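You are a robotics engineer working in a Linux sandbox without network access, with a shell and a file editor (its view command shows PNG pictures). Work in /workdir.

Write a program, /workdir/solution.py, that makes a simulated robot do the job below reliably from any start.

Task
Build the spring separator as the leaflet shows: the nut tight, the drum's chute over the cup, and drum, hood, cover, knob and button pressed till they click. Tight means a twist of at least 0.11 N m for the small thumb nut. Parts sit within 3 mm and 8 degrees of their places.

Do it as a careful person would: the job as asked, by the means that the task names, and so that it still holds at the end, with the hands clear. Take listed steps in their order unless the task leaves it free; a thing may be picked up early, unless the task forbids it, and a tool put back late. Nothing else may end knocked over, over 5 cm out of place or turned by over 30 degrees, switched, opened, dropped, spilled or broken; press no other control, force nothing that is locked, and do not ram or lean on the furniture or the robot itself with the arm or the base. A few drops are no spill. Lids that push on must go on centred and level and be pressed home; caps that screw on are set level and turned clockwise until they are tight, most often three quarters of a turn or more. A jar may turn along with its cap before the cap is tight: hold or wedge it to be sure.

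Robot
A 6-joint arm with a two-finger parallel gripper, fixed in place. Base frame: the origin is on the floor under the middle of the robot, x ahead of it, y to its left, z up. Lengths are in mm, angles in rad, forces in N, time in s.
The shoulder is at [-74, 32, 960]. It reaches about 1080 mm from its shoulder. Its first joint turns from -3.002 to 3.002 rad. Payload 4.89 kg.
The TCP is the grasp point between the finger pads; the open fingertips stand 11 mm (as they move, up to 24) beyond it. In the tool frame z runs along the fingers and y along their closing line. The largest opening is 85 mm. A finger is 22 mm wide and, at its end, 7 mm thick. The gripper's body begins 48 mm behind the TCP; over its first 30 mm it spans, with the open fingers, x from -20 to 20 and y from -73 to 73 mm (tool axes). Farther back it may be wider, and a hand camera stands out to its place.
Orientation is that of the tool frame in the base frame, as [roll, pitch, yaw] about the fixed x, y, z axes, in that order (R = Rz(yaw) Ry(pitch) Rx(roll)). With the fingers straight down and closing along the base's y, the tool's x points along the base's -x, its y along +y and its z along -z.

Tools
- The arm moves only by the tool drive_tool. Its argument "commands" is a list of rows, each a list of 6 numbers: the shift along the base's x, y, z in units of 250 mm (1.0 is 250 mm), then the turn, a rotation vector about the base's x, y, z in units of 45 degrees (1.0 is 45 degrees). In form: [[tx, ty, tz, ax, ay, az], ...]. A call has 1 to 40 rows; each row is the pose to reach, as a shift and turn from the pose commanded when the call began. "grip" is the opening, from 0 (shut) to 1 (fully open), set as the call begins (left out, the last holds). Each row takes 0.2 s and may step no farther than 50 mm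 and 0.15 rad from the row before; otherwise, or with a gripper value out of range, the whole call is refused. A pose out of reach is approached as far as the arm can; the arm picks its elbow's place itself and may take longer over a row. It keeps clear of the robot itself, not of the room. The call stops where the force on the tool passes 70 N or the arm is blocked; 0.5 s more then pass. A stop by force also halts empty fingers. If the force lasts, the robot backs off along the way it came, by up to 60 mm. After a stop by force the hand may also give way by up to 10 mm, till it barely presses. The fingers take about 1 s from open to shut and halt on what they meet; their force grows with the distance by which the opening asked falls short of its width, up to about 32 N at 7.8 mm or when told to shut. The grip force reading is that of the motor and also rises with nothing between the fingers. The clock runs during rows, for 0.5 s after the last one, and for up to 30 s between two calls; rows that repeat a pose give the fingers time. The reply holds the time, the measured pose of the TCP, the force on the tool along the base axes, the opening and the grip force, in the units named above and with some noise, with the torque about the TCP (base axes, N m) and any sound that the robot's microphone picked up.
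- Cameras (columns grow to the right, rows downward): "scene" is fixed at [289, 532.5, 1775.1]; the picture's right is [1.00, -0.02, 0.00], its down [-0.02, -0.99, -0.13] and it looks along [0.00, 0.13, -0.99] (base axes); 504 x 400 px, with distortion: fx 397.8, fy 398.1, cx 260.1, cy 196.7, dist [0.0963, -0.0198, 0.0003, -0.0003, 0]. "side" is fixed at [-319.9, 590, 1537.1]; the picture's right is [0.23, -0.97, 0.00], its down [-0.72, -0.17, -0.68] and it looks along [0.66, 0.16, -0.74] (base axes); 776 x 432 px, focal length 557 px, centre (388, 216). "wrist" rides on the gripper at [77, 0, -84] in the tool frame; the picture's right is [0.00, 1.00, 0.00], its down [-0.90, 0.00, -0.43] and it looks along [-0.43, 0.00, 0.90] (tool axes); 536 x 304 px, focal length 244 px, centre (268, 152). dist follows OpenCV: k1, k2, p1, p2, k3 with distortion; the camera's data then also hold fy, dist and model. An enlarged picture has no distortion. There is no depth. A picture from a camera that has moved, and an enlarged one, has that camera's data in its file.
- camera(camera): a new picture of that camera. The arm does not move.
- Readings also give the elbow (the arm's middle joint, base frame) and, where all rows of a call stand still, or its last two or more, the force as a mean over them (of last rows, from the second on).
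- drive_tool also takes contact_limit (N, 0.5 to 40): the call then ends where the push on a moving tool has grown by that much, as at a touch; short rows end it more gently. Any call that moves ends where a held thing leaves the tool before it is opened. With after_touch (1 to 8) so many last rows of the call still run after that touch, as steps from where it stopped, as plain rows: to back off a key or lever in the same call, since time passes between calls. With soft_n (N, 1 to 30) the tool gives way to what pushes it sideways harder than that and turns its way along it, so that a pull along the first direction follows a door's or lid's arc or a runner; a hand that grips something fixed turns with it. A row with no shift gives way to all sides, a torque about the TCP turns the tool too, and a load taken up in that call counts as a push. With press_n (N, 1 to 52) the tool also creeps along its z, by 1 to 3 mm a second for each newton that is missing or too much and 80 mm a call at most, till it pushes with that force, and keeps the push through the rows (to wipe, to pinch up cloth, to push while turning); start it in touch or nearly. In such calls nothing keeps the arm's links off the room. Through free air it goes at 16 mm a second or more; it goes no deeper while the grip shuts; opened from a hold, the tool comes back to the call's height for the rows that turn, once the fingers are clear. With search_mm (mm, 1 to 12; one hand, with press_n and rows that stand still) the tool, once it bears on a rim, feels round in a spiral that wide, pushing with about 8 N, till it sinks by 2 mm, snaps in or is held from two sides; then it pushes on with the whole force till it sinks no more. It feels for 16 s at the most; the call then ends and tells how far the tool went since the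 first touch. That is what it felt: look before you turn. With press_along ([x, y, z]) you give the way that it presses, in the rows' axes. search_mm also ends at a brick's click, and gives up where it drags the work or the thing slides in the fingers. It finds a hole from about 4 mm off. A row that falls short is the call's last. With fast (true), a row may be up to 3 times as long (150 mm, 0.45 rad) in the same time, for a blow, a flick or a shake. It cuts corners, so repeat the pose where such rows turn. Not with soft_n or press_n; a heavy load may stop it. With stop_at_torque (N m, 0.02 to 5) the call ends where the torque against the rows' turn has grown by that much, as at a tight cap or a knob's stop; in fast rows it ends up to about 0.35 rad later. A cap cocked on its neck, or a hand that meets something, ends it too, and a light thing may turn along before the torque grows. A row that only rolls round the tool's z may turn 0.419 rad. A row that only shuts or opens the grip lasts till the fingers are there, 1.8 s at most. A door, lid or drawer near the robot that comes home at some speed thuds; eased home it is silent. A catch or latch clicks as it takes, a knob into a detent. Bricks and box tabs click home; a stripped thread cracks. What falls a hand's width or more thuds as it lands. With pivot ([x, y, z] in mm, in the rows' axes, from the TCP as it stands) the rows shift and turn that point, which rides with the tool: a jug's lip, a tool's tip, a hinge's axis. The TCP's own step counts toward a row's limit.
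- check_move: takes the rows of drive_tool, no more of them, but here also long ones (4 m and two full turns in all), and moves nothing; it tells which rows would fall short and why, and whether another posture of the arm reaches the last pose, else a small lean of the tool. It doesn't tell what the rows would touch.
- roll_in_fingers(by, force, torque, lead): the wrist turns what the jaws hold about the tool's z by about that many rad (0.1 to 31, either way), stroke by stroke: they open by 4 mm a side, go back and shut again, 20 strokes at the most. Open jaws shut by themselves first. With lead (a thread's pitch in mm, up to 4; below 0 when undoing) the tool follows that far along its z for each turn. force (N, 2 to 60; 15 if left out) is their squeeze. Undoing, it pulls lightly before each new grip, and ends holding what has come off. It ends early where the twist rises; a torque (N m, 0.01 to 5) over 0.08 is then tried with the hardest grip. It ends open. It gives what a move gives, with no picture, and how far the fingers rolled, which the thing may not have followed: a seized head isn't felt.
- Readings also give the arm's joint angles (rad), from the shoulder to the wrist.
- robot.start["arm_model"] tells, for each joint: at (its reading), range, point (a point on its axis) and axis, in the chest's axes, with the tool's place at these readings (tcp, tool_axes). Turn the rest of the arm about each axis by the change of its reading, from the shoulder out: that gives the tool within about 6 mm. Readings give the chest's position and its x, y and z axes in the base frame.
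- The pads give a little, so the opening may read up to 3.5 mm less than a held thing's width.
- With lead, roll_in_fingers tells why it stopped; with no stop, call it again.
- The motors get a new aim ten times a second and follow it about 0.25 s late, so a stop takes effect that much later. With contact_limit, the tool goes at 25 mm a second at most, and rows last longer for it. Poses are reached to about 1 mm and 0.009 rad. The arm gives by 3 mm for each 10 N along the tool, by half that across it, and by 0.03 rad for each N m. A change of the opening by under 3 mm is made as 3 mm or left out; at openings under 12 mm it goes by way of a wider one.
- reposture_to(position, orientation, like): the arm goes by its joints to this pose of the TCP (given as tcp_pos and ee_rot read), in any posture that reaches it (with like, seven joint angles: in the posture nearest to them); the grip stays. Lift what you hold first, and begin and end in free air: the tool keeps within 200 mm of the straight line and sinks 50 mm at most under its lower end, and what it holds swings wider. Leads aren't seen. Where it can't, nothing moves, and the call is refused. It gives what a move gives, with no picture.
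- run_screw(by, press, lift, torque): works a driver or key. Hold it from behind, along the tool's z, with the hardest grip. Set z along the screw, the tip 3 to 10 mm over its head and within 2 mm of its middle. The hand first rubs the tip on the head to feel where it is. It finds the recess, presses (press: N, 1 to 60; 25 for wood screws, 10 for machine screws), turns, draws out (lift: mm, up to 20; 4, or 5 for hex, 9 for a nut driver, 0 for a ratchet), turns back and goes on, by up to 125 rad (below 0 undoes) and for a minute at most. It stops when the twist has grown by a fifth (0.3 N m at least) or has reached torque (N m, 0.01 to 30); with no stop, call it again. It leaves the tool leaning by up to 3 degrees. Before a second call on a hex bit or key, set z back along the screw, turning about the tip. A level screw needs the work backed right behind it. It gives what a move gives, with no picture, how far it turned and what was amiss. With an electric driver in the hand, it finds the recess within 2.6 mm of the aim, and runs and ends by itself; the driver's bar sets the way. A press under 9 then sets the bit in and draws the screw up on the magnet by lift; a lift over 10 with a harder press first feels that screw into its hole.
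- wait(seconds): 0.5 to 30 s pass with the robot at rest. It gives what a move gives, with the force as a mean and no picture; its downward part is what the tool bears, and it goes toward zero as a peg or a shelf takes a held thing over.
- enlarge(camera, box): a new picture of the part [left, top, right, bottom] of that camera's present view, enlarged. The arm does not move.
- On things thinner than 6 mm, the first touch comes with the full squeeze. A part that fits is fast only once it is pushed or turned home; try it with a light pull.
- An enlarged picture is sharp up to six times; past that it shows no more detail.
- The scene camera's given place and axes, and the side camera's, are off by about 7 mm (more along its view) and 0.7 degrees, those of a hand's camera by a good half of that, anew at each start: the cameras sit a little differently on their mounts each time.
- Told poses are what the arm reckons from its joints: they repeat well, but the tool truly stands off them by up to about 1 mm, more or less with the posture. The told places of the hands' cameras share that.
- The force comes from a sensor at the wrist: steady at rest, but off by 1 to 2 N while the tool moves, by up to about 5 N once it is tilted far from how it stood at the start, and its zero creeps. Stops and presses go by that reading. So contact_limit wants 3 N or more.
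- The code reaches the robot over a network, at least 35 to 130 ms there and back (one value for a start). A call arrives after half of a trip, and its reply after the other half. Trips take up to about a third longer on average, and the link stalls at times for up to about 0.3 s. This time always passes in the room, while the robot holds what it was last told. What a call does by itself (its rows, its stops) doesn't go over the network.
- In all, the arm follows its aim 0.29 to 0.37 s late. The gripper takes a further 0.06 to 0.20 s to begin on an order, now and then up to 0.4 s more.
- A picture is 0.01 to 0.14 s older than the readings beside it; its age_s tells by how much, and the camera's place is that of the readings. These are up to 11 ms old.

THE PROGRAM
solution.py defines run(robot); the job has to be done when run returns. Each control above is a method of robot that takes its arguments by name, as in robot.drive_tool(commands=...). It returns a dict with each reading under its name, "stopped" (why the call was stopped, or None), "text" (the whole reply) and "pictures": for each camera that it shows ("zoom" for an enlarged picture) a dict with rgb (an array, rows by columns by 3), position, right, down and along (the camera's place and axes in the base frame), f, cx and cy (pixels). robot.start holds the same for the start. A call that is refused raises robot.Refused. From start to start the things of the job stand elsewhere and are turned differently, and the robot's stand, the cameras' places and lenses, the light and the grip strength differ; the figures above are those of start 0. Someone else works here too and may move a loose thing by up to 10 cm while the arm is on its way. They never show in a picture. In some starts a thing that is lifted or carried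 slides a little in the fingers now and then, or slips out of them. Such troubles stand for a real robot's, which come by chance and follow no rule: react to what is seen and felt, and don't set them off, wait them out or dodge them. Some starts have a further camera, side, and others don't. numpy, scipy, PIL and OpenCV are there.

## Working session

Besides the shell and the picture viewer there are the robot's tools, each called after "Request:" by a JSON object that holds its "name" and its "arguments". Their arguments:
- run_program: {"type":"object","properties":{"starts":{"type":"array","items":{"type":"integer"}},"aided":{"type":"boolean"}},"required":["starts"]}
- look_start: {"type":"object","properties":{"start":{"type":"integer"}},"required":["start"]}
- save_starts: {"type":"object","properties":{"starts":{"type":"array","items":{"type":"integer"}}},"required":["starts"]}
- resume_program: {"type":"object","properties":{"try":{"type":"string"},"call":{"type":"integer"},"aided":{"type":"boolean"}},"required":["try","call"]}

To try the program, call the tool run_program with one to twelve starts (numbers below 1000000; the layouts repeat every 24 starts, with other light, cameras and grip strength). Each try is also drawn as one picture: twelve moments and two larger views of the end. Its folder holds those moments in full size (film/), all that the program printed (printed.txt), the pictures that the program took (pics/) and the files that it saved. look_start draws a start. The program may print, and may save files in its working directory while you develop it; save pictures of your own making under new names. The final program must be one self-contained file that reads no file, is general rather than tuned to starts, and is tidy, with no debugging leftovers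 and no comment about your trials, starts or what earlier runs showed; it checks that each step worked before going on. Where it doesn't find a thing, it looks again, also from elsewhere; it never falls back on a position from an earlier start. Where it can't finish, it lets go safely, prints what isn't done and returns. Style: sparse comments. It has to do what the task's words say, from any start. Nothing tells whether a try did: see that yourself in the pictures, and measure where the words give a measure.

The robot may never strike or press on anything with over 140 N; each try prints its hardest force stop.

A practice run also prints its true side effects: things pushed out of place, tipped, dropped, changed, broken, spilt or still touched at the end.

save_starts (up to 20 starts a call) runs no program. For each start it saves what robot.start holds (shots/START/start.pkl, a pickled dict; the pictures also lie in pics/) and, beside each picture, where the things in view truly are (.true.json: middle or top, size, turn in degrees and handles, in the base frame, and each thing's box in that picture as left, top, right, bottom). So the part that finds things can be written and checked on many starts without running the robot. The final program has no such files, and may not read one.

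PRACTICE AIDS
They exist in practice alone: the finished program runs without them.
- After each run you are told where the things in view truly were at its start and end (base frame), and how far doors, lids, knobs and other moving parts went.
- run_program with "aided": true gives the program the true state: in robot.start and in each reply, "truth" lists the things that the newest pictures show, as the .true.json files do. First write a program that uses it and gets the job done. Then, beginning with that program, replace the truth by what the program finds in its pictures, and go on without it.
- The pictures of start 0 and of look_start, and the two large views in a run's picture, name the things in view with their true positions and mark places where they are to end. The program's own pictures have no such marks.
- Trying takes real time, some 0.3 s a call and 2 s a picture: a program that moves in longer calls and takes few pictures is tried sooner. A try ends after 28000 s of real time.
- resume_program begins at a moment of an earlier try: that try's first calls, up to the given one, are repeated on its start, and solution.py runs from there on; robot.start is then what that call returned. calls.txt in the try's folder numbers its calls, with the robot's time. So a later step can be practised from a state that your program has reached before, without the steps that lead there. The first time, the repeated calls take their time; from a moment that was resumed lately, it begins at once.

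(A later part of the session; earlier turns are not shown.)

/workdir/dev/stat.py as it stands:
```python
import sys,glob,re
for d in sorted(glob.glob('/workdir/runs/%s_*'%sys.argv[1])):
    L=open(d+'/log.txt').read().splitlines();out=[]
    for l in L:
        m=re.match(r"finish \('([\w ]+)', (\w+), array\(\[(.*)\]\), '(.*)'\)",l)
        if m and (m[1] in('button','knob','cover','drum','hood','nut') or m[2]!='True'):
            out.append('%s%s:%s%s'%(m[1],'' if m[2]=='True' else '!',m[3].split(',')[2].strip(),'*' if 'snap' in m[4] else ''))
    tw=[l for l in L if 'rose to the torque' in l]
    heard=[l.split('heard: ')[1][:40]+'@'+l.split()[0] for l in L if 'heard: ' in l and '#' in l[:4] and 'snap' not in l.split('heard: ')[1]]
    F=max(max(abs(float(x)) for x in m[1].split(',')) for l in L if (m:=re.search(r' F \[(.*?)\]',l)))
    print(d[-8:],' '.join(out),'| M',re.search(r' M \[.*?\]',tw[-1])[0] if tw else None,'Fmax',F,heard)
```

Request:
{"name": "run_program", "arguments": {"starts": [131,133,134,135,137,247,244,248,256,258,260,263]}}

```text
start 131: the program ran to its end; ended at 699 s after 422 calls; force stops 0; side effects: none; picture: runs/018_start131/film.png
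truly, at the start (base frame, mm): separator base middle [331.0, 710.0, 779.0], turned 2.0 degrees; floor disc middle [169.0, 542.0, 745.0], turned -8.0 degrees; rotor middle [324.0, 852.0, 747.0], turned -118.0 degrees; catch cup middle [549.0, 552.0, 758.0], turned 150.0 degrees; baffle ring middle [135.0, 668.0, 749.0], turned -129.0 degrees; hopper middle [1.0, 766.0, 758.0], turned -100.0 degrees; battery middle [432.0, 846.0, 765.0], turned -18.0 degrees; battery middle [455.0, 566.0, 765.0], turned -154.0 degrees; small thumb nut middle [552.0, 834.0, 747.0], turned 142.0 degrees; separator drum middle [101.0, 800.0, 765.0], turned -103.0 degrees; drum hood middle [65.0, 566.0, 750.0], turned 34.0 degrees; battery cover middle [511.0, 671.0, 761.0], turned -88.0 degrees; speed knob middle [243.0, 855.0, 749.0], turned -50.0 degrees; run button middle [355.0, 570.0, 747.0], turned 64.0 degrees; round ring middle [-68.0, 630.0, 745.0], turned 0.0 degrees; triangle ring middle [-13.0, 562.0, 745.0], turned 20.0 degrees
truly, at the end (base frame, mm): separator base middle [331.0, 710.0, 779.0], turned 2.0 degrees; floor disc middle [270.0, 714.0, 787.0], turned -95.0 degrees; rotor middle [269.0, 713.0, 799.0], turned -178.0 degrees; catch cup middle [338.0, 715.0, 800.0], turned 143.0 degrees; baffle ring middle [270.0, 713.0, 855.0], turned -138.0 degrees; hopper middle [269.0, 713.0, 883.0], turned -148.0 degrees; battery middle [410.0, 715.0, 807.0], turned 24.0 degrees; battery middle [408.0, 748.0, 807.0], turned -92.0 degrees; small thumb nut middle [269.0, 713.0, 813.0], turned 135.0 degrees; separator drum middle [281.0, 713.0, 818.0], turned 1.0 degrees; drum hood middle [269.0, 713.0, 866.0], turned 16.0 degrees; battery cover middle [409.0, 731.0,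 809.0], turned -178.0 degrees; speed knob middle [411.0, 671.0, 791.0], turned -38.0 degrees; run button middle [361.0, 668.0, 790.0], turned 66.0 degrees; separator leaflet middle [272.0, 1037.0, 873.0], turned -8.0 degrees; wedge cord lock middle [-12.0, 700.0, 746.0], turned -25.0 degrees
TROUBLE 273 cup the cup is not where it should be
real 981 s, 422 calls

start 133: the program ran to its end; ended at 750 s after 439 calls; force stops 0; side effects: none; picture: runs/018_start133/film.png
truly, at the start (base frame, mm): separator base middle [268.0, 716.0, 779.0], turned -7.0 degrees; floor disc middle [126.0, 592.0, 745.0], turned 82.0 degrees; rotor middle [200.0, 601.0, 747.0], turned -5.0 degrees; catch cup middle [497.0, 633.0, 758.0], turned -110.0 degrees; baffle ring middle [100.0, 687.0, 749.0], turned -88.0 degrees; hopper middle [293.0, 883.0, 758.0], turned 124.0 degrees; battery middle [433.0, 736.0, 765.0], turned 174.0 degrees; battery middle [485.0, 737.0, 765.0], turned -155.0 degrees; small thumb nut middle [22.0, 579.0, 747.0], turned 76.0 degrees; separator drum middle [62.0, 801.0, 765.0], turned 44.0 degrees; drum hood middle [15.0, 649.0, 750.0], turned -89.0 degrees; battery cover middle [529.0, 882.0, 761.0], turned -111.0 degrees; speed knob middle [351.0, 583.0, 749.0], turned -68.0 degrees; run button middle [435.0, 589.0, 747.0], turned -99.0 degrees; locating pin middle [574.0, 624.0, 764.0], turned 0.0 degrees; locating pin middle [616.0, 624.0, 764.0], turned 0.0 degrees
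truly, at the end (base frame, mm): separator base middle [268.0, 715.0, 779.0], turned -7.0 degrees; floor disc middle [207.0, 728.0, 787.0], turned 45.0 degrees; rotor middle [207.0, 728.0, 799.0], turned -7.0 degrees; catch cup middle [274.0, 719.0, 800.0], turned -142.0 degrees; baffle ring middle [208.0, 728.0, 855.0], turned 5.0 degrees; hopper middle [206.0, 728.0, 883.0], turned 118.0 degrees; battery middle [346.0, 708.0, 807.0], turned -107.0 degrees; battery middle [349.0, 739.0, 807.0], turned -71.0 degrees; small thumb nut middle [207.0, 728.0, 813.0], turned 23.0 degrees; separator drum middle [219.0, 726.0, 818.0], turned -7.0 degrees; drum hood middle [207.0, 728.0, 866.0], turned -86.0 degrees; battery cover middle [348.0, 724.0, 809.0], turned -7.0 degrees; speed knob middle [340.0, 664.0, 791.0], turned -75.0 degrees; run button middle [291.0, 669.0, 790.0], turned -56.0 degrees; wedge cord lock middle [-62.0, 750.0, 746.0], turned -25.0 degrees; triangle ring middle [-63.0, 612.0, 745.0], turned 20.0 degrees
TROUBLE 66 nut the nut is not where it should be
TROUBLE 74 nut the nut is not where it should be
TROUBLE 82 nut the nut is not where it should be
TROUBLE 90 nut the nut is not where it should be
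TROUBLE 103 nut the nut is not where it should be
real 1081 s, 439 calls

start 134: the program ran to its end; ended at 683 s after 413 calls; force stops 0; side effects: none; picture: runs/018_start134/film.png
truly, at the start (base frame, mm): separator base middle [305.0, 695.0, 779.0], turned 0.0 degrees; floor disc middle [185.0, 570.0, 745.0], turned -105.0 degrees; rotor middle [258.0, 549.0, 747.0], turned 1.0 degrees; catch cup middle [530.0, 578.0, 758.0], turned -93.0 degrees; baffle ring middle [94.0, 673.0, 749.0], turned -106.0 degrees; hopper middle [276.0, 805.0, 758.0], turned -22.0 degrees; battery middle [542.0, 653.0, 765.0], turned 109.0 degrees; battery middle [476.0, 649.0, 765.0], turned -54.0 degrees; small thumb nut middle [381.0, 821.0, 747.0], turned 0.0 degrees; separator drum middle [77.0, 899.0, 765.0], turned 4.0 degrees; drum hood middle [95.0, 559.0, 750.0], turned 7.0 degrees; battery cover middle [346.0, 525.0, 761.0], turned -73.0 degrees; speed knob middle [364.0, 600.0, 749.0], turned 70.0 degrees; run button middle [175.0, 511.0, 747.0], turned 150.0 degrees
truly, at the end (base frame, mm): separator base middle [305.0, 695.0, 779.0], turned 0.0 degrees; floor disc middle [243.0, 700.0, 787.0], turned -114.0 degrees; rotor middle [243.0, 700.0, 799.0], turned 90.0 degrees; catch cup middle [311.0, 700.0, 800.0], turned -124.0 degrees; baffle ring middle [243.0, 700.0, 855.0], turned -66.0 degrees; hopper middle [243.0, 699.0, 883.0], turned -71.0 degrees; battery middle [383.0, 696.0, 807.0], turned 119.0 degrees; battery middle [383.0, 729.0, 807.0], turned -95.0 degrees; small thumb nut middle [243.0, 700.0, 813.0], turned -23.0 degrees; separator drum middle [255.0, 700.0, 818.0], turned -1.0 degrees; drum hood middle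 [243.0, 700.0, 866.0], turned 36.0 degrees; battery cover middle [383.0, 713.0, 809.0], turned -180.0 degrees; speed knob middle [383.0, 653.0, 791.0], turned 60.0 degrees; run button middle [333.0, 652.0, 790.0], turned 141.0 degrees; separator leaflet middle [377.0, 966.0, 873.0], turned -4.0 degrees; wedge cord lock middle [-12.0, 700.0, 746.0], turned -25.0 degrees
TROUBLE 98 rear battery the rear battery slipped in the fingers
real 930 s, 413 calls

start 135: the program ran to its end; ended at 722 s after 404 calls; force stops 0; side effects: none; picture: runs/018_start135/film.png
truly, at the start (base frame, mm): separator base middle [746.0, 3.0, 779.0], turned -101.0 degrees; floor disc middle [583.0, 133.0, 745.0], turned -95.0 degrees; rotor middle [619.0, 9.0, 747.0], turned -57.0 degrees; catch cup middle [601.0, -144.0, 758.0], turned 152.0 degrees; baffle ring middle [709.0, 198.0, 749.0], turned -74.0 degrees; hopper middle [877.0, 31.0, 758.0], turned -121.0 degrees; battery middle [859.0, -230.0, 765.0], turned -6.0 degrees; battery middle [909.0, -177.0, 765.0], turned -136.0 degrees; small thumb nut middle [803.0, 172.0, 747.0], turned 120.0 degrees; separator drum middle [900.0, 157.0, 765.0], turned -7.0 degrees; drum hood middle [584.0, 211.0, 750.0], turned -92.0 degrees; battery cover middle [779.0, -234.0, 761.0], turned 0.0 degrees; speed knob middle [796.0, -165.0, 749.0], turned 162.0 degrees; run button middle [630.0, -55.0, 747.0], turned 49.0 degrees; triangle ring middle [612.0, 312.0, 745.0], turned -70.0 degrees; round ring middle [680.0, 368.0, 745.0], turned -90.0 degrees
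truly, at the end (base frame, mm): separator base middle [746.0, 3.0, 779.0], turned -101.0 degrees; floor disc middle [763.0, 63.0, 787.0], turned 4.0 degrees; rotor middle [763.0, 63.0, 799.0], turned -101.0 degrees; catch cup middle [750.0, -4.0, 800.0], turned -169.0 degrees; baffle ring middle [763.0, 63.0, 855.0], turned 45.0 degrees; hopper middle [763.0, 63.0, 883.0], turned -162.0 degrees; battery middle [733.0, -74.0, 807.0], turned -17.0 degrees; battery middle [764.0, -81.0, 807.0], turned -167.0 degrees; small thumb nut middle [763.0, 63.0, 813.0], turned 134.0 degrees; separator drum middle [761.0, 51.0, 818.0], turned -101.0 degrees; drum hood middle [763.0, 63.0, 866.0], turned -43.0 degrees; battery cover middle [749.0, -77.0, 809.0], turned -101.0 degrees; speed knob middle [690.0, -66.0, 791.0], turned -119.0 degrees; run button middle [699.0, -17.0, 790.0], turned 59.0 degrees; wedge cord lock middle [750.0, 312.0, 746.0], turned -115.0 degrees; separator leaflet middle [1070.0, -34.0, 873.0], turned -94.0 degrees
real 962 s, 404 calls

start 137: the program ran to its end; ended at 603 s after 364 calls; force stops 0; side effects: none; picture: runs/018_start137/film.png
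truly, at the start (base frame, mm): separator base middle [629.0, 342.0, 779.0], turned -50.0 degrees; floor disc middle [423.0, 398.0, 745.0], turned -48.0 degrees; rotor middle [443.0, 307.0, 747.0], turned -13.0 degrees; catch cup middle [677.0, 154.0, 758.0], turned 112.0 degrees; baffle ring middle [450.0, 499.0, 749.0], turned -64.0 degrees; hopper middle [672.0, 489.0, 758.0], turned 171.0 degrees; battery middle [785.0, 260.0, 765.0], turned 63.0 degrees; battery middle [724.0, 197.0, 765.0], turned 28.0 degrees; small thumb nut middle [486.0, 250.0, 747.0], turned 91.0 degrees; separator drum middle [527.0, 571.0, 776.0], turned -80.0 degrees; drum hood middle [337.0, 460.0, 750.0], turned -36.0 degrees; battery cover middle [781.0, 376.0, 761.0], turned -154.0 degrees; speed knob middle [706.0, 414.0, 749.0], turned -118.0 degrees; run button middle [373.0, 352.0, 747.0], turned -122.0 degrees; triangle ring middle [282.0, 512.0, 745.0], turned -25.0 degrees; wedge cord lock middle [380.0, 609.0, 746.0], turned -70.0 degrees
truly, at the end (base frame, mm): separator base middle [629.0, 342.0, 779.0], turned -50.0 degrees; floor disc middle [593.0, 394.0, 787.0], turned -128.0 degrees; rotor middle [594.0, 393.0, 799.0], turned -50.0 degrees; catch cup middle [637.0, 341.0, 800.0], turned 111.0 degrees; baffle ring middle [594.0, 393.0, 855.0], turned -64.0 degrees; hopper middle [593.0, 393.0, 883.0], turned -169.0 degrees; battery middle [705.0, 305.0, 807.0], turned 113.0 degrees; battery middle [680.0, 283.0, 807.0], turned 37.0 degrees; small thumb nut middle [593.0, 393.0, 813.0], turned 45.0 degrees; separator drum middle [601.0, 384.0, 818.0], turned -51.0 degrees; drum hood middle [593.0, 393.0, 866.0], turned -6.0 degrees; battery cover middle [693.0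, 294.0, 809.0], turned -50.0 degrees; speed knob middle [647.0, 256.0, 791.0], turned -98.0 degrees; run button middle [614.0, 293.0, 790.0], turned -131.0 degrees; separator leaflet middle [850.0, 537.0, 873.0], turned -48.0 degrees; wedge cord lock middle [380.0, 609.0, 746.0], turned -70.0 degrees
real 868 s, 364 calls

start 247: the program ran to its end; ended at 738 s after 422 calls; force stops 0; side effects: none; picture: runs/018_start247/film.png
truly, at the start (base frame, mm): separator base middle [324.0, 860.0, 779.0], turned -91.0 degrees; floor disc middle [152.0, 622.0, 745.0], turned -63.0 degrees; rotor middle [259.0, 671.0, 747.0], turned -3.0 degrees; catch cup middle [509.0, 645.0, 758.0], turned 177.0 degrees; baffle ring middle [100.0, 738.0, 749.0], turned 30.0 degrees; hopper middle [201.0, 789.0, 758.0], turned 148.0 degrees; battery middle [213.0, 909.0, 765.0], turned -95.0 degrees; battery middle [432.0, 821.0, 765.0], turned 37.0 degrees; small thumb nut middle [417.0, 703.0, 747.0], turned -112.0 degrees; separator drum middle [73.0, 900.0, 765.0], turned 139.0 degrees; drum hood middle [63.0, 640.0, 750.0], turned 23.0 degrees; battery cover middle [514.0, 878.0, 761.0], turned 114.0 degrees; speed knob middle [441.0, 627.0, 749.0], turned 153.0 degrees; run button middle [346.0, 650.0, 747.0], turned -131.0 degrees; triangle ring middle [-13.0, 662.0, 745.0], turned 20.0 degrees; round ring middle [-68.0, 730.0, 745.0], turned 0.0 degrees
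truly, at the end (base frame, mm): separator base middle [315.0, 828.0, 779.0], turned -91.0 degrees; floor disc middle [321.0, 889.0, 787.0], turned -84.0 degrees; rotor middle [321.0, 889.0, 799.0], turned -1.0 degrees; catch cup middle [320.0, 822.0, 800.0], turned -173.0 degrees; baffle ring middle [321.0, 890.0, 855.0], turned 49.0 degrees; hopper middle [321.0, 890.0, 883.0], turned -132.0 degrees; battery middle [349.0, 750.0, 807.0], turned -36.0 degrees; battery middle [316.0, 749.0, 807.0], turned -23.0 degrees; small thumb nut middle [321.0, 890.0, 813.0], turned -70.0 degrees; separator drum middle [321.0, 878.0, 818.0], turned -91.0 degrees; drum hood middle [321.0, 890.0, 866.0], turned -7.0 degrees; battery cover middle [332.0, 750.0, 809.0], turned 89.0 degrees; speed knob middle [272.0, 750.0, 791.0], turned 102.0 degrees; run button middle [272.0, 800.0, 790.0], turned 168.0 degrees; separator leaflet middle [240.0, 1108.0, 873.0], turned -3.0 degrees; stop collar middle [615.0, 860.0, 754.0], turned 0.0 degrees
TROUBLE 50 rotor the rotor is not where it should be
TROUBLE 415 hopper the hopper is not where it should be
real 1052 s, 422 calls

start 244: the program ran to its end; ended at 661 s after 396 calls; force stops 0; side effects: none; picture: runs/018_start244/film.png
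truly, at the start (base frame, mm): separator base middle [205.0, 745.0, 779.0], turned 0.0 degrees; floor disc middle [1.0, 595.0, 745.0], turned 162.0 degrees; rotor middle [85.0, 620.0, 747.0], turned 40.0 degrees; catch cup middle [399.0, 695.0, 758.0], turned -149.0 degrees; baffle ring middle [-28.0, 747.0, 749.0], turned -20.0 degrees; hopper middle [171.0, 893.0, 758.0], turned 180.0 degrees; battery middle [373.0, 796.0, 765.0], turned -163.0 degrees; battery middle [287.0, 585.0, 765.0], turned -176.0 degrees; small thumb nut middle [255.0, 648.0, 747.0], turned -81.0 degrees; separator drum middle [291.0, 863.0, 765.0], turned -19.0 degrees; drum hood middle [79.0, 866.0, 750.0], turned -102.0 degrees; battery cover middle [403.0, 878.0, 761.0], turned -121.0 degrees; speed knob middle [323.0, 638.0, 749.0], turned 61.0 degrees; run button middle [428.0, 580.0, 747.0], turned 86.0 degrees; triangle ring middle [-113.0, 612.0, 745.0], turned 20.0 degrees; round ring middle [-168.0, 680.0, 745.0], turned 0.0 degrees
truly, at the end (base frame, mm): separator base middle [205.0, 745.0, 779.0], turned 0.0 degrees; floor disc middle [143.0, 750.0, 787.0], turned 122.0 degrees; rotor middle [143.0, 750.0, 799.0], turned 90.0 degrees; catch cup middle [211.0, 750.0, 800.0], turned -179.0 degrees; baffle ring middle [143.0, 750.0, 855.0], turned 29.0 degrees; hopper middle [143.0, 750.0, 883.0], turned 140.0 degrees; battery middle [283.0, 779.0, 807.0], turned -94.0 degrees; battery middle [283.0, 747.0, 807.0], turned -146.0 degrees; small thumb nut middle [143.0, 750.0, 813.0], turned -118.0 degrees; separator drum middle [155.0, 750.0, 818.0], turned 0.0 degrees; drum hood middle [143.0, 750.0, 866.0], turned -83.0 degrees; battery cover middle [283.0, 763.0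, 809.0], turned -180.0 degrees; speed knob middle [283.0, 703.0, 791.0], turned 51.0 degrees; run button middle [233.0, 702.0, 790.0], turned 86.0 degrees; separator leaflet middle [190.0, 1044.0, 873.0], turned 3.0 degrees; wedge cord lock middle [-112.0, 750.0, 746.0], turned -25.0 degrees
real 939 s, 396 calls

start 248: the program ran to its end; ended at 601 s after 364 calls; force stops 0; side effects: none; picture: runs/018_start248/film.png
truly, at the start (base frame, mm): separator base middle [198.0, 689.0, 779.0], turned -3.0 degrees; floor disc middle [86.0, 529.0, 745.0], turned 11.0 degrees; rotor middle [270.0, 539.0, 747.0], turned -32.0 degrees; catch cup middle [350.0, 538.0, 758.0], turned -27.0 degrees; baffle ring middle [-17.0, 665.0, 749.0], turned 88.0 degrees; hopper middle [111.0, 803.0, 758.0], turned -13.0 degrees; battery middle [418.0, 570.0, 765.0], turned 98.0 degrees; battery middle [409.0, 721.0, 765.0], turned 100.0 degrees; small thumb nut middle [130.0, 591.0, 747.0], turned 19.0 degrees; separator drum middle [9.0, 825.0, 776.0], turned -47.0 degrees; drum hood middle [-12.0, 560.0, 750.0], turned 34.0 degrees; battery cover middle [347.0, 827.0, 761.0], turned 108.0 degrees; speed knob middle [472.0, 532.0, 749.0], turned -172.0 degrees; run button middle [407.0, 671.0, 747.0], turned 70.0 degrees; triangle ring middle [-113.0, 562.0, 745.0], turned 20.0 degrees; round ring middle [-168.0, 630.0, 745.0], turned 0.0 degrees
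truly, at the end (base frame, mm): separator base middle [198.0, 689.0, 779.0], turned -3.0 degrees; floor disc middle [137.0, 697.0, 787.0], turned -44.0 degrees; rotor middle [137.0, 697.0, 799.0], turned -3.0 degrees; catch cup middle [205.0, 694.0, 800.0], turned -110.0 degrees; baffle ring middle [137.0, 697.0, 855.0], turned -35.0 degrees; hopper middle [136.0, 697.0, 883.0], turned -7.0 degrees; battery middle [276.0, 687.0, 807.0], turned 175.0 degrees; battery middle [278.0, 719.0, 807.0], turned 98.0 degrees; small thumb nut middle [137.0, 697.0, 813.0], turned -17.0 degrees; separator drum middle [148.0, 696.0, 818.0], turned -3.0 degrees; drum hood middle [137.0, 697.0, 866.0], turned 61.0 degrees; battery cover middle [277.0, 703.0, 809.0], turned -3.0 degrees; speed knob middle [274.0, 643.0, 791.0], turned -165.0 degrees; run button middle [224.0, 645.0, 790.0], turned 127.0 degrees; wedge cord lock middle [-112.0, 700.0, 746.0], turned -25.0 degrees; separator leaflet middle [196.0, 1035.0, 873.0], turned -7.0 degrees
TROUBLE 27 disc the disc is not where it should be
real 826 s, 364 calls

start 256: the program ran to its end; ended at 691 s after 416 calls; force stops 0; side effects: none; picture: runs/018_start256/film.png
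truly, at the start (base frame, mm): separator base middle [528.0, -470.0, 779.0], turned -134.0 degrees; floor disc middle [496.0, -272.0, 745.0], turned 94.0 degrees; rotor middle [437.0, -410.0, 747.0], turned 130.0 degrees; catch cup middle [361.0, -469.0, 758.0], turned 84.0 degrees; baffle ring middle [655.0, -257.0, 749.0], turned -137.0 degrees; hopper middle [791.0, -427.0, 758.0], turned 24.0 degrees; battery middle [494.0, -698.0, 765.0], turned 171.0 degrees; battery middle [402.0, -323.0, 765.0], turned -135.0 degrees; small thumb nut middle [214.0, -520.0, 747.0], turned 44.0 degrees; separator drum middle [719.0, -354.0, 765.0], turned 48.0 degrees; drum hood middle [591.0, -192.0, 750.0], turned -91.0 degrees; battery cover middle [579.0, -600.0, 761.0], turned 145.0 degrees; speed knob middle [674.0, -512.0, 749.0], turned 164.0 degrees; run button middle [370.0, -655.0, 747.0], turned 112.0 degrees; locating pin middle [212.0, -600.0, 764.0], turned -135.0 degrees; punch middle [242.0, -629.0, 767.0], turned -135.0 degrees
truly, at the end (base frame, mm): separator base middle [528.0, -470.0, 779.0], turned -134.0 degrees; floor disc middle [574.0, -429.0, 787.0], turned 2.0 degrees; rotor middle [574.0, -428.0, 799.0], turned 136.0 degrees; catch cup middle [527.0, -478.0, 800.0], turned 130.0 degrees; baffle ring middle [574.0, -429.0, 855.0], turned -141.0 degrees; hopper middle [574.0, -429.0, 883.0], turned 20.0 degrees; battery middle [475.0, -528.0, 807.0], turned -153.0 degrees; battery middle [498.0, -549.0, 807.0], turned -139.0 degrees; small thumb nut middle [574.0, -429.0, 813.0], turned 16.0 degrees; separator drum middle [566.0, -437.0, 818.0], turned -135.0 degrees; drum hood middle [574.0, -429.0, 866.0], turned -134.0 degrees; battery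 cover middle [486.0, -538.0, 809.0], turned -134.0 degrees; speed knob middle [443.0, -497.0, 791.0], turned -179.0 degrees; run button middle [477.0, -460.0, 790.0], turned -161.0 degrees; wedge cord lock middle [751.0, -239.0, 746.0], turned -160.0 degrees; separator leaflet middle [682.0, -745.0, 873.0], turned -136.0 degrees
TROUBLE 27 disc the disc is not where it should be
real 1020 s, 416 calls

start 258: the program ran to its end; ended at 671 s after 388 calls; force stops 0; side effects: none; picture: runs/018_start258/film.png
truly, at the start (base frame, mm): separator base middle [389.0, 594.0, 779.0], turned -45.0 degrees; floor disc middle [219.0, 590.0, 745.0], turned -47.0 degrees; rotor middle [449.0, 429.0, 747.0], turned -151.0 degrees; catch cup middle [593.0, 499.0, 758.0], turned 57.0 degrees; baffle ring middle [288.0, 495.0, 749.0], turned -138.0 degrees; hopper middle [486.0, 724.0, 758.0], turned -102.0 degrees; battery middle [546.0, 424.0, 765.0], turned 145.0 degrees; battery middle [351.0, 463.0, 765.0], turned -66.0 degrees; small thumb nut middle [598.0, 582.0, 747.0], turned -110.0 degrees; separator drum middle [268.0, 795.0, 765.0], turned 45.0 degrees; drum hood middle [385.0, 385.0, 750.0], turned 138.0 degrees; battery cover middle [477.0, 344.0, 761.0], turned -58.0 degrees; speed knob middle [700.0, 581.0, 749.0], turned -82.0 degrees; run button middle [495.0, 482.0, 747.0], turned 0.0 degrees; triangle ring middle [70.0, 724.0, 745.0], turned -25.0 degrees; wedge cord lock middle [168.0, 822.0, 746.0], turned -70.0 degrees
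truly, at the end (base frame, mm): separator base middle [389.0, 594.0, 779.0], turned -45.0 degrees; floor disc middle [348.0, 641.0, 787.0], turned 18.0 degrees; rotor middle [349.0, 641.0, 799.0], turned 135.0 degrees; catch cup middle [397.0, 593.0, 800.0], turned 142.0 degrees; baffle ring middle [348.0, 641.0, 855.0], turned -143.0 degrees; hopper middle [348.0, 641.0, 883.0], turned -106.0 degrees; battery middle [445.0, 540.0, 807.0], turned -180.0 degrees; battery middle [468.0, 564.0, 807.0], turned -11.0 degrees; small thumb nut middle [348.0, 641.0, 813.0], turned -105.0 degrees; separator drum middle [356.0, 632.0, 818.0], turned -46.0 degrees; drum hood middle [348.0, 641.0, 866.0], turned 133.0 degrees; battery cover middle [457.0, 552.0, 809.0], turned -45.0 degrees; speed knob middle [414.0, 509.0, 791.0], turned -126.0 degrees; run button middle [378.0, 543.0, 790.0], turned -75.0 degrees; wedge cord lock middle [168.0, 822.0, 746.0], turned -70.0 degrees; separator leaflet middle [606.0, 840.0, 873.0], turned -44.0 degrees
TROUBLE 331 hood the hood slipped in the fingers
real 943 s, 388 calls

start 260: the program ran to its end; ended at 718 s after 414 calls; force stops 0; side effects: none; picture: runs/018_start260/film.png
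truly, at the start (base frame, mm): separator base middle [305.0, 745.0, 779.0], turned 0.0 degrees; floor disc middle [201.0, 863.0, 745.0], turned 112.0 degrees; rotor middle [69.0, 650.0, 747.0], turned -17.0 degrees; catch cup middle [550.0, 603.0, 758.0], turned 17.0 degrees; baffle ring middle [342.0, 584.0, 749.0], turned 46.0 degrees; hopper middle [494.0, 897.0, 758.0], turned 147.0 degrees; battery middle [459.0, 692.0, 765.0], turned -25.0 degrees; battery middle [468.0, 570.0, 765.0], turned -135.0 degrees; small thumb nut middle [355.0, 838.0, 747.0], turned -3.0 degrees; separator drum middle [82.0, 812.0, 765.0], turned -172.0 degrees; drum hood middle [196.0, 609.0, 750.0], turned -8.0 degrees; battery cover middle [496.0, 798.0, 761.0], turned -13.0 degrees; speed knob middle [552.0, 691.0, 749.0], turned -74.0 degrees; run button middle [125.0, 656.0, 747.0], turned -155.0 degrees; triangle ring middle [-13.0, 612.0, 745.0], turned 20.0 degrees; wedge cord lock middle [-12.0, 750.0, 746.0], turned -25.0 degrees
truly, at the end (base frame, mm): separator base middle [305.0, 745.0, 779.0], turned 0.0 degrees; floor disc middle [243.0, 750.0, 787.0], turned 62.0 degrees; rotor middle [243.0, 751.0, 799.0], turned -90.0 degrees; catch cup middle [311.0, 750.0, 800.0], turned -33.0 degrees; baffle ring middle [243.0, 750.0, 855.0], turned 55.0 degrees; hopper middle [243.0, 749.0, 883.0], turned 136.0 degrees; battery middle [383.0, 780.0, 807.0], turned 64.0 degrees; battery middle [383.0, 747.0, 807.0], turned -106.0 degrees; small thumb nut middle [243.0, 750.0, 813.0], turned -47.0 degrees; separator drum middle [255.0, 750.0, 818.0], turned 0.0 degrees; drum hood middle [243.0, 750.0, 866.0], turned -79.0 degrees; battery cover middle [383.0, 763.0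, 809.0], turned 180.0 degrees; speed knob middle [383.0, 703.0, 791.0], turned -75.0 degrees; run button middle [333.0, 702.0, 790.0], turned -176.0 degrees; separator leaflet middle [221.0, 1053.0, 873.0], turned 1.0 degrees; wedge cord lock middle [-12.0, 750.0, 746.0], turned -25.0 degrees
TROUBLE 193 cover the cover slipped in the fingers
real 962 s, 414 calls

start 263: the program ran to its end; ended at 685 s after 386 calls; force stops 0; side effects: none; picture: runs/018_start263/film.png
truly, at the start (base frame, mm): separator base middle [255.0, 745.0, 779.0], turned 0.0 degrees; floor disc middle [189.0, 634.0, 745.0], turned -132.0 degrees; rotor middle [333.0, 872.0, 747.0], turned 120.0 degrees; catch cup middle [382.0, 627.0, 758.0], turned -72.0 degrees; baffle ring middle [75.0, 742.0, 749.0], turned -36.0 degrees; hopper middle [186.0, 893.0, 758.0], turned 147.0 degrees; battery middle [422.0, 774.0, 765.0], turned 74.0 degrees; battery middle [161.0, 560.0, 765.0], turned 43.0 degrees; small thumb nut middle [491.0, 676.0, 747.0], turned -166.0 degrees; separator drum middle [44.0, 880.0, 765.0], turned 140.0 degrees; drum hood middle [35.0, 638.0, 750.0], turned -22.0 degrees; battery cover middle [424.0, 868.0, 761.0], turned 89.0 degrees; speed knob middle [285.0, 634.0, 749.0], turned -29.0 degrees; run button middle [450.0, 608.0, 747.0], turned 113.0 degrees; triangle ring middle [-63.0, 612.0, 745.0], turned 20.0 degrees; round ring middle [-118.0, 680.0, 745.0], turned 0.0 degrees
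truly, at the end (base frame, mm): separator base middle [255.0, 745.0, 779.0], turned 0.0 degrees; floor disc middle [193.0, 750.0, 787.0], turned 157.0 degrees; rotor middle [193.0, 750.0, 799.0], turned -180.0 degrees; catch cup middle [261.0, 750.0, 800.0], turned -172.0 degrees; baffle ring middle [193.0, 750.0, 855.0], turned 23.0 degrees; hopper middle [193.0, 750.0, 883.0], turned 177.0 degrees; battery middle [333.0, 779.0, 807.0], turned 134.0 degrees; battery middle [333.0, 746.0, 807.0], turned 43.0 degrees; small thumb nut middle [193.0, 750.0, 813.0], turned -149.0 degrees; separator drum middle [205.0, 750.0, 818.0], turned 0.0 degrees; drum hood middle [193.0, 750.0, 866.0], turned -62.0 degrees; battery cover middle [333.0, 763.0, 809.0], turned 180.0 degrees; speed knob middle [333.0, 703.0, 791.0], turned -29.0 degrees; run button middle [283.0, 702.0, 790.0], turned -157.0 degrees; wedge cord lock middle [-62.0, 750.0, 746.0], turned -25.0 degrees; separator leaflet middle [286.0, 1059.0, 873.0], turned -6.0 degrees
real 911 s, 386 calls
```

```bash
cd /workdir && python dev/stat.py 018; wc -l src/*.py; cat mk.sh
```

```text
start131 nut:0.32 button:0.08* knob:0.11* cover:0.8* drum:1.25* hood:1.42* | M  M [-0.05, -0.01, 0.02] Fmax 25.0 []
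start133 nut:0.26 button:0.06* knob:0.27* cover:0.95* drum:0.78* hood:0.42* | M  M [-0.03, 0.16, 0.0] Fmax 26.5 []
start134 nut:0.33 button:0.02* knob:0.06* cover:0.83* drum:0.76* hood:0.33* | M  M [0.06, -0.07, 0.01] Fmax 25.2 []
start135 nut:0.28 button:-0.16* knob:0.21* cover:0.99* drum:1.21* hood:0.92* | M  M [-0.01, -0.09, -0.01] Fmax 25.2 []
start137 nut:0.42 button:0.05* knob:0.19* cover:0.74* drum:0.95* hood:0.47* | M  M [-0.04, 0.01, 0.02] Fmax 25.3 []
start244 nut:0.33 button:0.17* knob:0.31* cover:1.05* drum:0.89* hood:0.39* | M  M [-0.06, -0.12, -0.02] Fmax 25.3 []
start247 nut:0.7 button:0.19* knob:0.31* cover:0.72* drum:1.05* hood:0.98* | M  M [-0.01, 0.03, 0.02] Fmax 22.4 []
start248 nut:0.3 button:0.2* knob:0.41* cover:0.69* drum:0.84* hood:0.51* | M  M [0.0, -0.08, 0.01] Fmax 24.7 []
start256 nut:0.48 button:0.11* knob:0.3* cover:0.64* drum:0.99* hood:0.6* | M  M [0.17, 0.01, 0.0] Fmax 25.3 []
start258 nut:0.35 button:0.07* knob:0.23* cover:0.85* drum:0.82* hood:0.51* | M  M [-0.1, -0.03, -0.02] Fmax 25.0 ['thud stopped in row 6: the held thing le@#330']
start260 nut:0.36 button:0.14* knob:0.36* cover:0.67* drum:1.09* hood:1.44* | M  M [-0.05, 0.0, -0.02] Fmax 26.1 []
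start263 nut:0.17 button:0.07* knob:0.06* cover:1.08* drum:1.07* hood:1.16* | M  M [-0.04, -0.05, 0.01] Fmax 25.7 []
  232 src/a_geom.py
  280 src/b_vision.py
  210 src/c_arm.py
   92 src/d_room.py
  231 src/e_find.py
  134 src/f_steps.py
  164 src/g_plan.py
  595 src/h_job.py
 1938 total
#!/bin/bash
cd /workdir; cat src/*.py "$@" > solution.py && python -c "import solution"
```

```bash
cd /workdir && cat runs/018_start133/log.txt | head -120; cat runs/018_start133/printed.txt
```

```text
  @2 scene_base base support 0.94 [271.54 704.41 724.25] yaw -7.2 tilt 0.0
  #3 drive t=9 11 {'grip': 1.0} [271.2, 704.2, 898.9] F [0.1, 0.7, -0.4] M [-0.08, 0.0, -0.01] w 85.2 0.2
  #5 drive t=13 16 {'grip': 1.0} [271.1, 704.1, 898.7] F [0.0, -0.2, -0.6] M [0.06, -0.02, -0.01] w 85.2 0.2
  #7 drive t=18 19 {'grip': 1.0} [271.3, 704.2, 899.7] F [-0.1, 0.8, -0.3] M [-0.09, -0.01, -0.02] w 85.2 0.1
  #8 drive t=20 11 {'grip': 1.0} [271.8, 704.2, 899.7] F [0.5, 0.2, -0.5] M [-0.02, 0.09, 0.0] w 85.2 0.1
  @10 calibrate ? support 0.99 [271.62 704.47 901.23] yaw 144.7 tilt 179.8
  @4 calibrate base support 0.95 [267.59 715.81 738.38] yaw -7.0 tilt 0.0
  @6 calibrate base support 0.98 [267.59 715.81 738.38] yaw -7.0 tilt 0.0
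  @9 calibrate base support 0.89 [267.59 715.81 738.38] yaw -7.0 tilt 0.0
calibrate (array([ 77.67,   3.95, -83.27]), '[267.59 715.81 738.38] yaw -7.0 tilt 0.0') cpu 6.8
  #11 drive t=27 21 {} [-69.5, 451.8, 1038.4] F [0.4, 0.5, -1.0] M [-0.04, 0.07, 0.01] w 85.2 0.1
  @13 scene_base base support 0.94 [271.55 704.23 725.1 ] yaw -7.3 tilt 0.0
survey 
   disc [125.32 591.77 738.38] yaw 0.0 tilt 0.0
   rotor [198.94 600.6  738.38] yaw 70.6 tilt 0.0
   nut [493.75 741.65 738.38] yaw 0.0 tilt 0.0
   rear battery [484.64 737.05 738.38] yaw 0.0 tilt 0.0
   front battery [433.12 736.32 738.38] yaw 0.0 tilt 0.0
   button [435.71 588.19 738.38] yaw 0.0 tilt 0.0
   knob [350.36 581.76 738.38] yaw 0.0 tilt 0.0
   cover [519.21 855.49 759.38] yaw 69.3 tilt 90.0
   cup [497.24 632.34 737.88] yaw 0.0 tilt 0.0
   drum [ 28.4  820.15 767.9 ] yaw 43.3 tilt 90.0
   ring [ 98.81 687.55 738.38] yaw 0.0 tilt 0.0
   hood [ 13.76 649.35 738.38] yaw 0.0 tilt 0.0
   hopper [293.06 882.74 738.38] yaw 0.0 tilt 0.0 cpu 83.9
next_move ('disc', True, 1.0, 51, 'lean', 0, 0, 'q6', array([0.36, 0.96]), array([206.67, 728.35])) cpu 0.1
  #23 drive t=63 10 {'grip': 1.0} [135.3, 603.2, 838.9] F [0.1, 1.3, -0.3] M [-0.17, 0.0, -0.01] w 85.2 0.0
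  @24 inspect disc fit 1.00 [125.63 591.79 738.78] yaw 0.0 tilt 0.0
  @24 inspect disc fit 1.00 [125.63 591.79 738.78] yaw 0.0 tilt 0.0
  @24 inspect disc support 1.00 [125.63 591.79 738.78] yaw 0.0 tilt 0.0
next_move ('disc', True, 1.0, 51, 'lean', 0, 0, 'q6', array([0.36, 0.96]), array([206.67, 728.35])) cpu 0.1
  #25 drive t=65 3 {'grip': 0.78} [125.8, 592.4, 800.4] F [0.7, -0.1, -0.8] M [0.02, 0.1, -0.01] w 66.5 0.0
  #26 drive t=66 3 {} [125.5, 591.9, 785.1] F [0.7, 0.5, -1.0] M [-0.04, 0.1, 0.02] w 66.5 0.0
  @27 inspect disc fit 1.00 [125.92 591.89 738.71] yaw -130.0 tilt 0.0
  @27 inspect disc support 1.00 [125.92 591.89 738.71] yaw -130.0 tilt 0.0
  #28 drive t=68 4 {'contact_limit': 7} [125.4, 591.7, 762.7] F [1.0, -0.3, -0.4] M [0.06, 0.15, 0.0] w 66.5 0.0
  #29 drive t=70 1 {'grip': 0.0} [125.4, 591.7, 763.0] F [1.0, -0.2, 0.0] M [0.05, 0.16, 0.0] w 50.9 29.4
  #30 drive t=71 1 {} [125.6, 592.0, 782.8] F [0.8, 0.4, -0.4] M [-0.05, 0.12, -0.01] w 50.9 29.4
  #31 drive t=74 9 {} [218.7, 730.7, 870.1] F [0.3, 0.1, -0.5] M [-0.01, 0.04, 0.0] w 50.9 29.7
  @32 check_hold disc support 1.00 [218.98 730.9  845.79] yaw -166.9 tilt 0.4
hold disc True shift [ 0.43  0.04 -0.1 ] turn [ 0.   -0.03 -0.01]
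  @33 check_base base support 0.97 [267.66 715.48 738.41] yaw -7.1 tilt 0.0
  #35 drive t=75 1 {} [206.7, 728.3, 854.5] F [0.6, 0.5, -0.6] M [-0.04, 0.09, 0.0] w 50.9 29.1
  #36 drive t=76 2 {} [206.9, 727.9, 848.1] F [0.8, 0.5, 0.2] M [-0.03, 0.13, -0.02] w 50.9 29.4
  #37 drive t=77 3 {} [207.0, 727.8, 843.9] F [0.3, 0.2, 0.0] M [0.0, 0.05, -0.01] w 50.9 29.4
  #38 drive t=81 15 {'contact_limit': 5} [207.0, 728.5, 804.8] F [0.0, 1.1, 0.1] M [-0.14, 0.01, -0.02] w 50.9 29.5 stopped in row 15: the force on the tool changed by as much as was asked; the commanded pose now lies on the row's line, as far along as the tool got
  @39 check_base base support 0.97 [267.99 715.61 738.66] yaw -7.1 tilt 0.0
lower ('disc', True, array([0.41, 0.73])) cpu 0.0
  #40 drive t=82 1 {'grip': 0.68} [207.0, 728.5, 804.7] F [0.2, 1.2, -0.3] M [-0.14, 0.02, -0.01] w 58.1 0.1
  #41 drive t=83 2 {} [207.0, 728.4, 831.8] F [0.6, 0.8, -1.1] M [-0.09, 0.09, -0.01] w 58.1 0.1
  @42 check_base base support 0.94 [267.82 715.49 738.73] yaw -7.2 tilt 0.0
  @43 check_base disc support 0.99 [206.98 728.6  780.45] yaw -167.2 tilt 0.3
finish ('disc', True, array([0.03, 0.35, 0.11]), '') cpu 0.1
next_move ('rotor', True, 4.2, 43, 'lean', 0, 0, 'q6', array([-0.11, -0.26]), array([206.91, 728.26])) cpu 0.1
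  #44 drive t=87 11 {'grip': 1.0} [204.1, 615.0, 840.6] F [0.5, 0.9, 0.0] M [-0.09, 0.1, 0.0] w 84.7 0.1
  @45 inspect rotor fit 0.99 [199.12 600.62 738.79] yaw -4.7 tilt 0.0
  @45 inspect rotor fit 0.99 [199.12 600.62 738.79] yaw -4.7 tilt 0.0
  @45 inspect rotor support 0.99 [199.12 600.62 738.79] yaw -4.7 tilt 0.0
next_move ('rotor', True, 4.2, 43, 'lean', 0, 0, 'q6', array([-0.36, -0.26]), array([206.91, 728.26])) cpu 0.1
  #46 drive t=89 3 {'grip': 0.68} [199.1, 600.2, 805.1] F [0.2, 1.0, -0.2] M [-0.12, 0.03, -0.02] w 58.1 0.0
  #47 drive t=90 3 {} [199.4, 600.1, 790.8] F [0.1, 0.3, 0.4] M [-0.02, 0.02, 0.0] w 58.1 0.0
  @48 inspect rotor fit 0.97 [199.08 600.6  738.78] yaw -4.5 tilt 0.0
  @48 inspect rotor support 0.98 [199.08 600.6  738.78] yaw -4.5 tilt 0.0
  #49 drive t=92 5 {'contact_limit': 7} [199.5, 600.6, 763.9] F [0.4, 1.2, 0.3] M [-0.13, 0.07, 0.01] w 58.1 0.0
  #50 drive t=94 1 {'grip': 0.0} [199.3, 600.6, 764.0] F [-0.2, 0.8, -0.4] M [-0.07, -0.04, 0.0] w 43.2 29.9
  #51 drive t=95 1 {} [199.4, 600.2, 784.3] F [1.0, 0.4, -0.6] M [-0.05, 0.16, -0.03] w 43.2 29.3
  #52 drive t=97 8 {} [208.4, 740.5, 871.0] F [0.5, 0.0, -0.7] M [0.02, 0.05, -0.02] w 43.2 29.3
  @53 check_hold rotor support 1.00 [208.12 740.81 846.16] yaw -7.2 tilt 0.3
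hold rotor True shift [0.18 0.09 0.09] turn [ 0.   -0.05  0.08]
  @54 check_base base support 0.96 [267.87 715.4  739.18] yaw -7.0 tilt 0.0
  #56 drive t=98 1 {} [207.1, 728.3, 856.6] F [0.7, 1.2, -0.5] M [-0.14, 0.11, 0.0] w 43.2 29.7
  #57 drive t=100 2 {} [207.0, 728.5, 850.1] F [0.7, 0.6, 0.2] M [-0.06, 0.09, -0.01] w 43.2 29.6
  #58 drive t=101 3 {} [206.7, 728.6, 845.8] F [0.8, 0.6, -0.4] M [-0.07, 0.13, -0.01] w 43.2 29.7
  #59 drive t=104 12 {'contact_limit': 5} [206.7, 728.4, 816.0] F [0.8, 0.4, 0.3] M [-0.05, 0.14, 0.02] w 43.2 30.2 stopped in row 12: the force on the tool changed by as much as was asked; the commanded pose now lies on the row's line, as far along as the tool got
  @60 check_base base support 0.98 [267.87 715.7  738.93] yaw -7.0 tilt 0.0
lower ('rotor', True, array([ 0.53, -0.27])) cpu 0.0
  #61 drive t=106 1 {'grip': 0.59} [206.8, 728.4, 816.1] F [1.1, 0.2, 0.2] M [0.0, 0.16, 0.01] w 50.4 0.1
  #62 drive t=107 2 {} [206.8, 728.5, 847.1] F [0.7, 0.9, -0.4] M [-0.11, 0.1, 0.0] w 50.4 0.1
  @63 check_base base support 0.97 [267.83 715.71 739.15] yaw -7.0 tilt 0.0
  @64 check_base rotor support 0.94 [206.38 728.71 790.51] yaw -6.7 tilt 0.1
finish ('rotor', True, array([-0.42,  0.57, -0.41]), '') cpu 0.1
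next_move ('nut', True, 5.8, 22.6, 'lean', 0, 0, 'q6', array([0.36, 0.44]), array([206.73, 728.09])) cpu 0.1
  #65 drive t=110 11 {'grip': 1.0} [507.0, 748.9, 834.6] F [0.1, 0.1, 0.0] M [-0.01, 0.01, -0.01] w 85.2 0.0
  @66 inspect nut fit 0.00 [493.75 741.65 738.38] yaw 0.0 tilt 0.0
  @66 inspect nut fit 0.00 [493.75 741.65 738.38] yaw 0.0 tilt 0.0
TROUBLE 66 nut the nut is not where it should be
  #67 drive t=112 4 {} [506.9, 749.3, 904.9] F [0.4, 0.4, -1.0] M [-0.04, 0.06, -0.01] w 85.2 0.1
  #68 drive t=114 5 {'grip': 1.0} [501.1, 754.9, 968.9] F [0.3, 0.4, 0.0] M [-0.05, 0.04, 0.0] w 85.2 0.0
  @72 look_around nut fit 0.30 [514.13 818.1  749.82] yaw 0.4 tilt 90.0
  @69 look_around nut fit 0.35 [529.07 688.43 749.77] yaw 177.5 tilt 90.0
  @69 look_around nut fit 0.00 [497.64 734.45 749.7 ] yaw -4.9 tilt 90.0
  @70 look_around nut fit 0.29 [514.38 785.08 749.74] yaw 5.0 tilt 90.0
  @70 look_around nut fit 0.00 [497.46 746.2  749.73] yaw 4.8 tilt 90.0
  @70 look_around nut fit 0.59 [577.46 820.29 749.62] yaw -149.7 tilt 90.0
  @70 look_around nut fit 0.44 [628.98 813.39 738.39] yaw 0.0 tilt 0.0
  @72 look_around nut fit 0.26 [514.21 842.88 749.72] yaw 5.4 tilt 90.0
  @70 look_around nut fit 0.27 [514.29 797.57 749.78] yaw 0.7 tilt 90.0
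  @72 look_around nut fit 0.27 [520.03 778.89 791.28] yaw 178.8 tilt 90.0
  @69 look_around nut fit 0.29 [519.68 707.26 791.3 ] yaw -173.9 tilt 90.0
  @70 look_around nut fit 0.09 [494.64 728.74 779.97] yaw 0.0 tilt 0.0
  @69 look_around nut fit 0.06 [489.93 729.29 791.33] yaw -0.1 tilt 90.0
  @70 look_around nut fit 0.56 [542.29 797.94 791.33] yaw -33.8 tilt 90.0
  @70 look_around nut fit 0.47 [602.91 793.03 779.94] yaw 0.0 tilt 0.0
  @72 look_around nut fit 0.33 [520.13 813.77 791.29] yaw 179.2 tilt 90.0
  @70 look_around nut fit 0.26 [505.07 780.95 791.29] yaw -2.6 tilt 90.0
look_around True cpu 3.7
next_move ('nut', False, inf) cpu 0.5
  #73 drive t=120 5 {'grip': 1.0} [541.1, 768.2, 843.8] F [0.9, 0.9, -0.1] M [-0.14, 0.15, 0.01] w 85.2 0.0
  @74 inspect nut fit 0.35 [570.84 819.81 738.56] yaw 0.0 tilt 0.0
  @74 inspect nut fit 0.35 [570.84 819.81 738.56] yaw 0.0 tilt 0.0
  @74 inspect nut support 0.44 [570.84 819.81 738.56] yaw 0.0 tilt 0.0
TROUBLE 74 nut the nut is not where it should be
  #75 drive t=122 4 {} [534.4, 758.8, 913.7] F [1.1, 0.4, -1.2] M [-0.03, 0.18, 0.0] w 85.2 0.0
  #76 drive t=123 3 {'grip': 1.0} [525.1, 742.7, 968.5] F [0.0, 0.6, 0.2] M [-0.05, -0.01, -0.02] w 85.2 0.1
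  @80 look_around nut fit 0.46 [571.1  820.32 738.39] yaw 0.0 tilt 0.0
  @77 look_around nut fit 0.21 [515.7  706.08 749.76] yaw 6.7 tilt 90.0
  @79 look_around nut fit 0.01 [546.61 805.27 749.72] yaw -179.2 tilt 90.0
  @77 look_around nut fit 0.00 [533.14 739.77 749.77] yaw -7.7 tilt 90.0
  @79 look_around nut fit 0.00 [547.32 739.35 749.76] yaw -175.5 tilt 90.0
TROUBLE 66 nut the nut is not where it should be
TROUBLE 74 nut the nut is not where it should be
TROUBLE 82 nut the nut is not where it should be
TROUBLE 90 nut the nut is not where it should be
TROUBLE 103 nut the nut is not where it should be
real 1081 s, 439 calls
```

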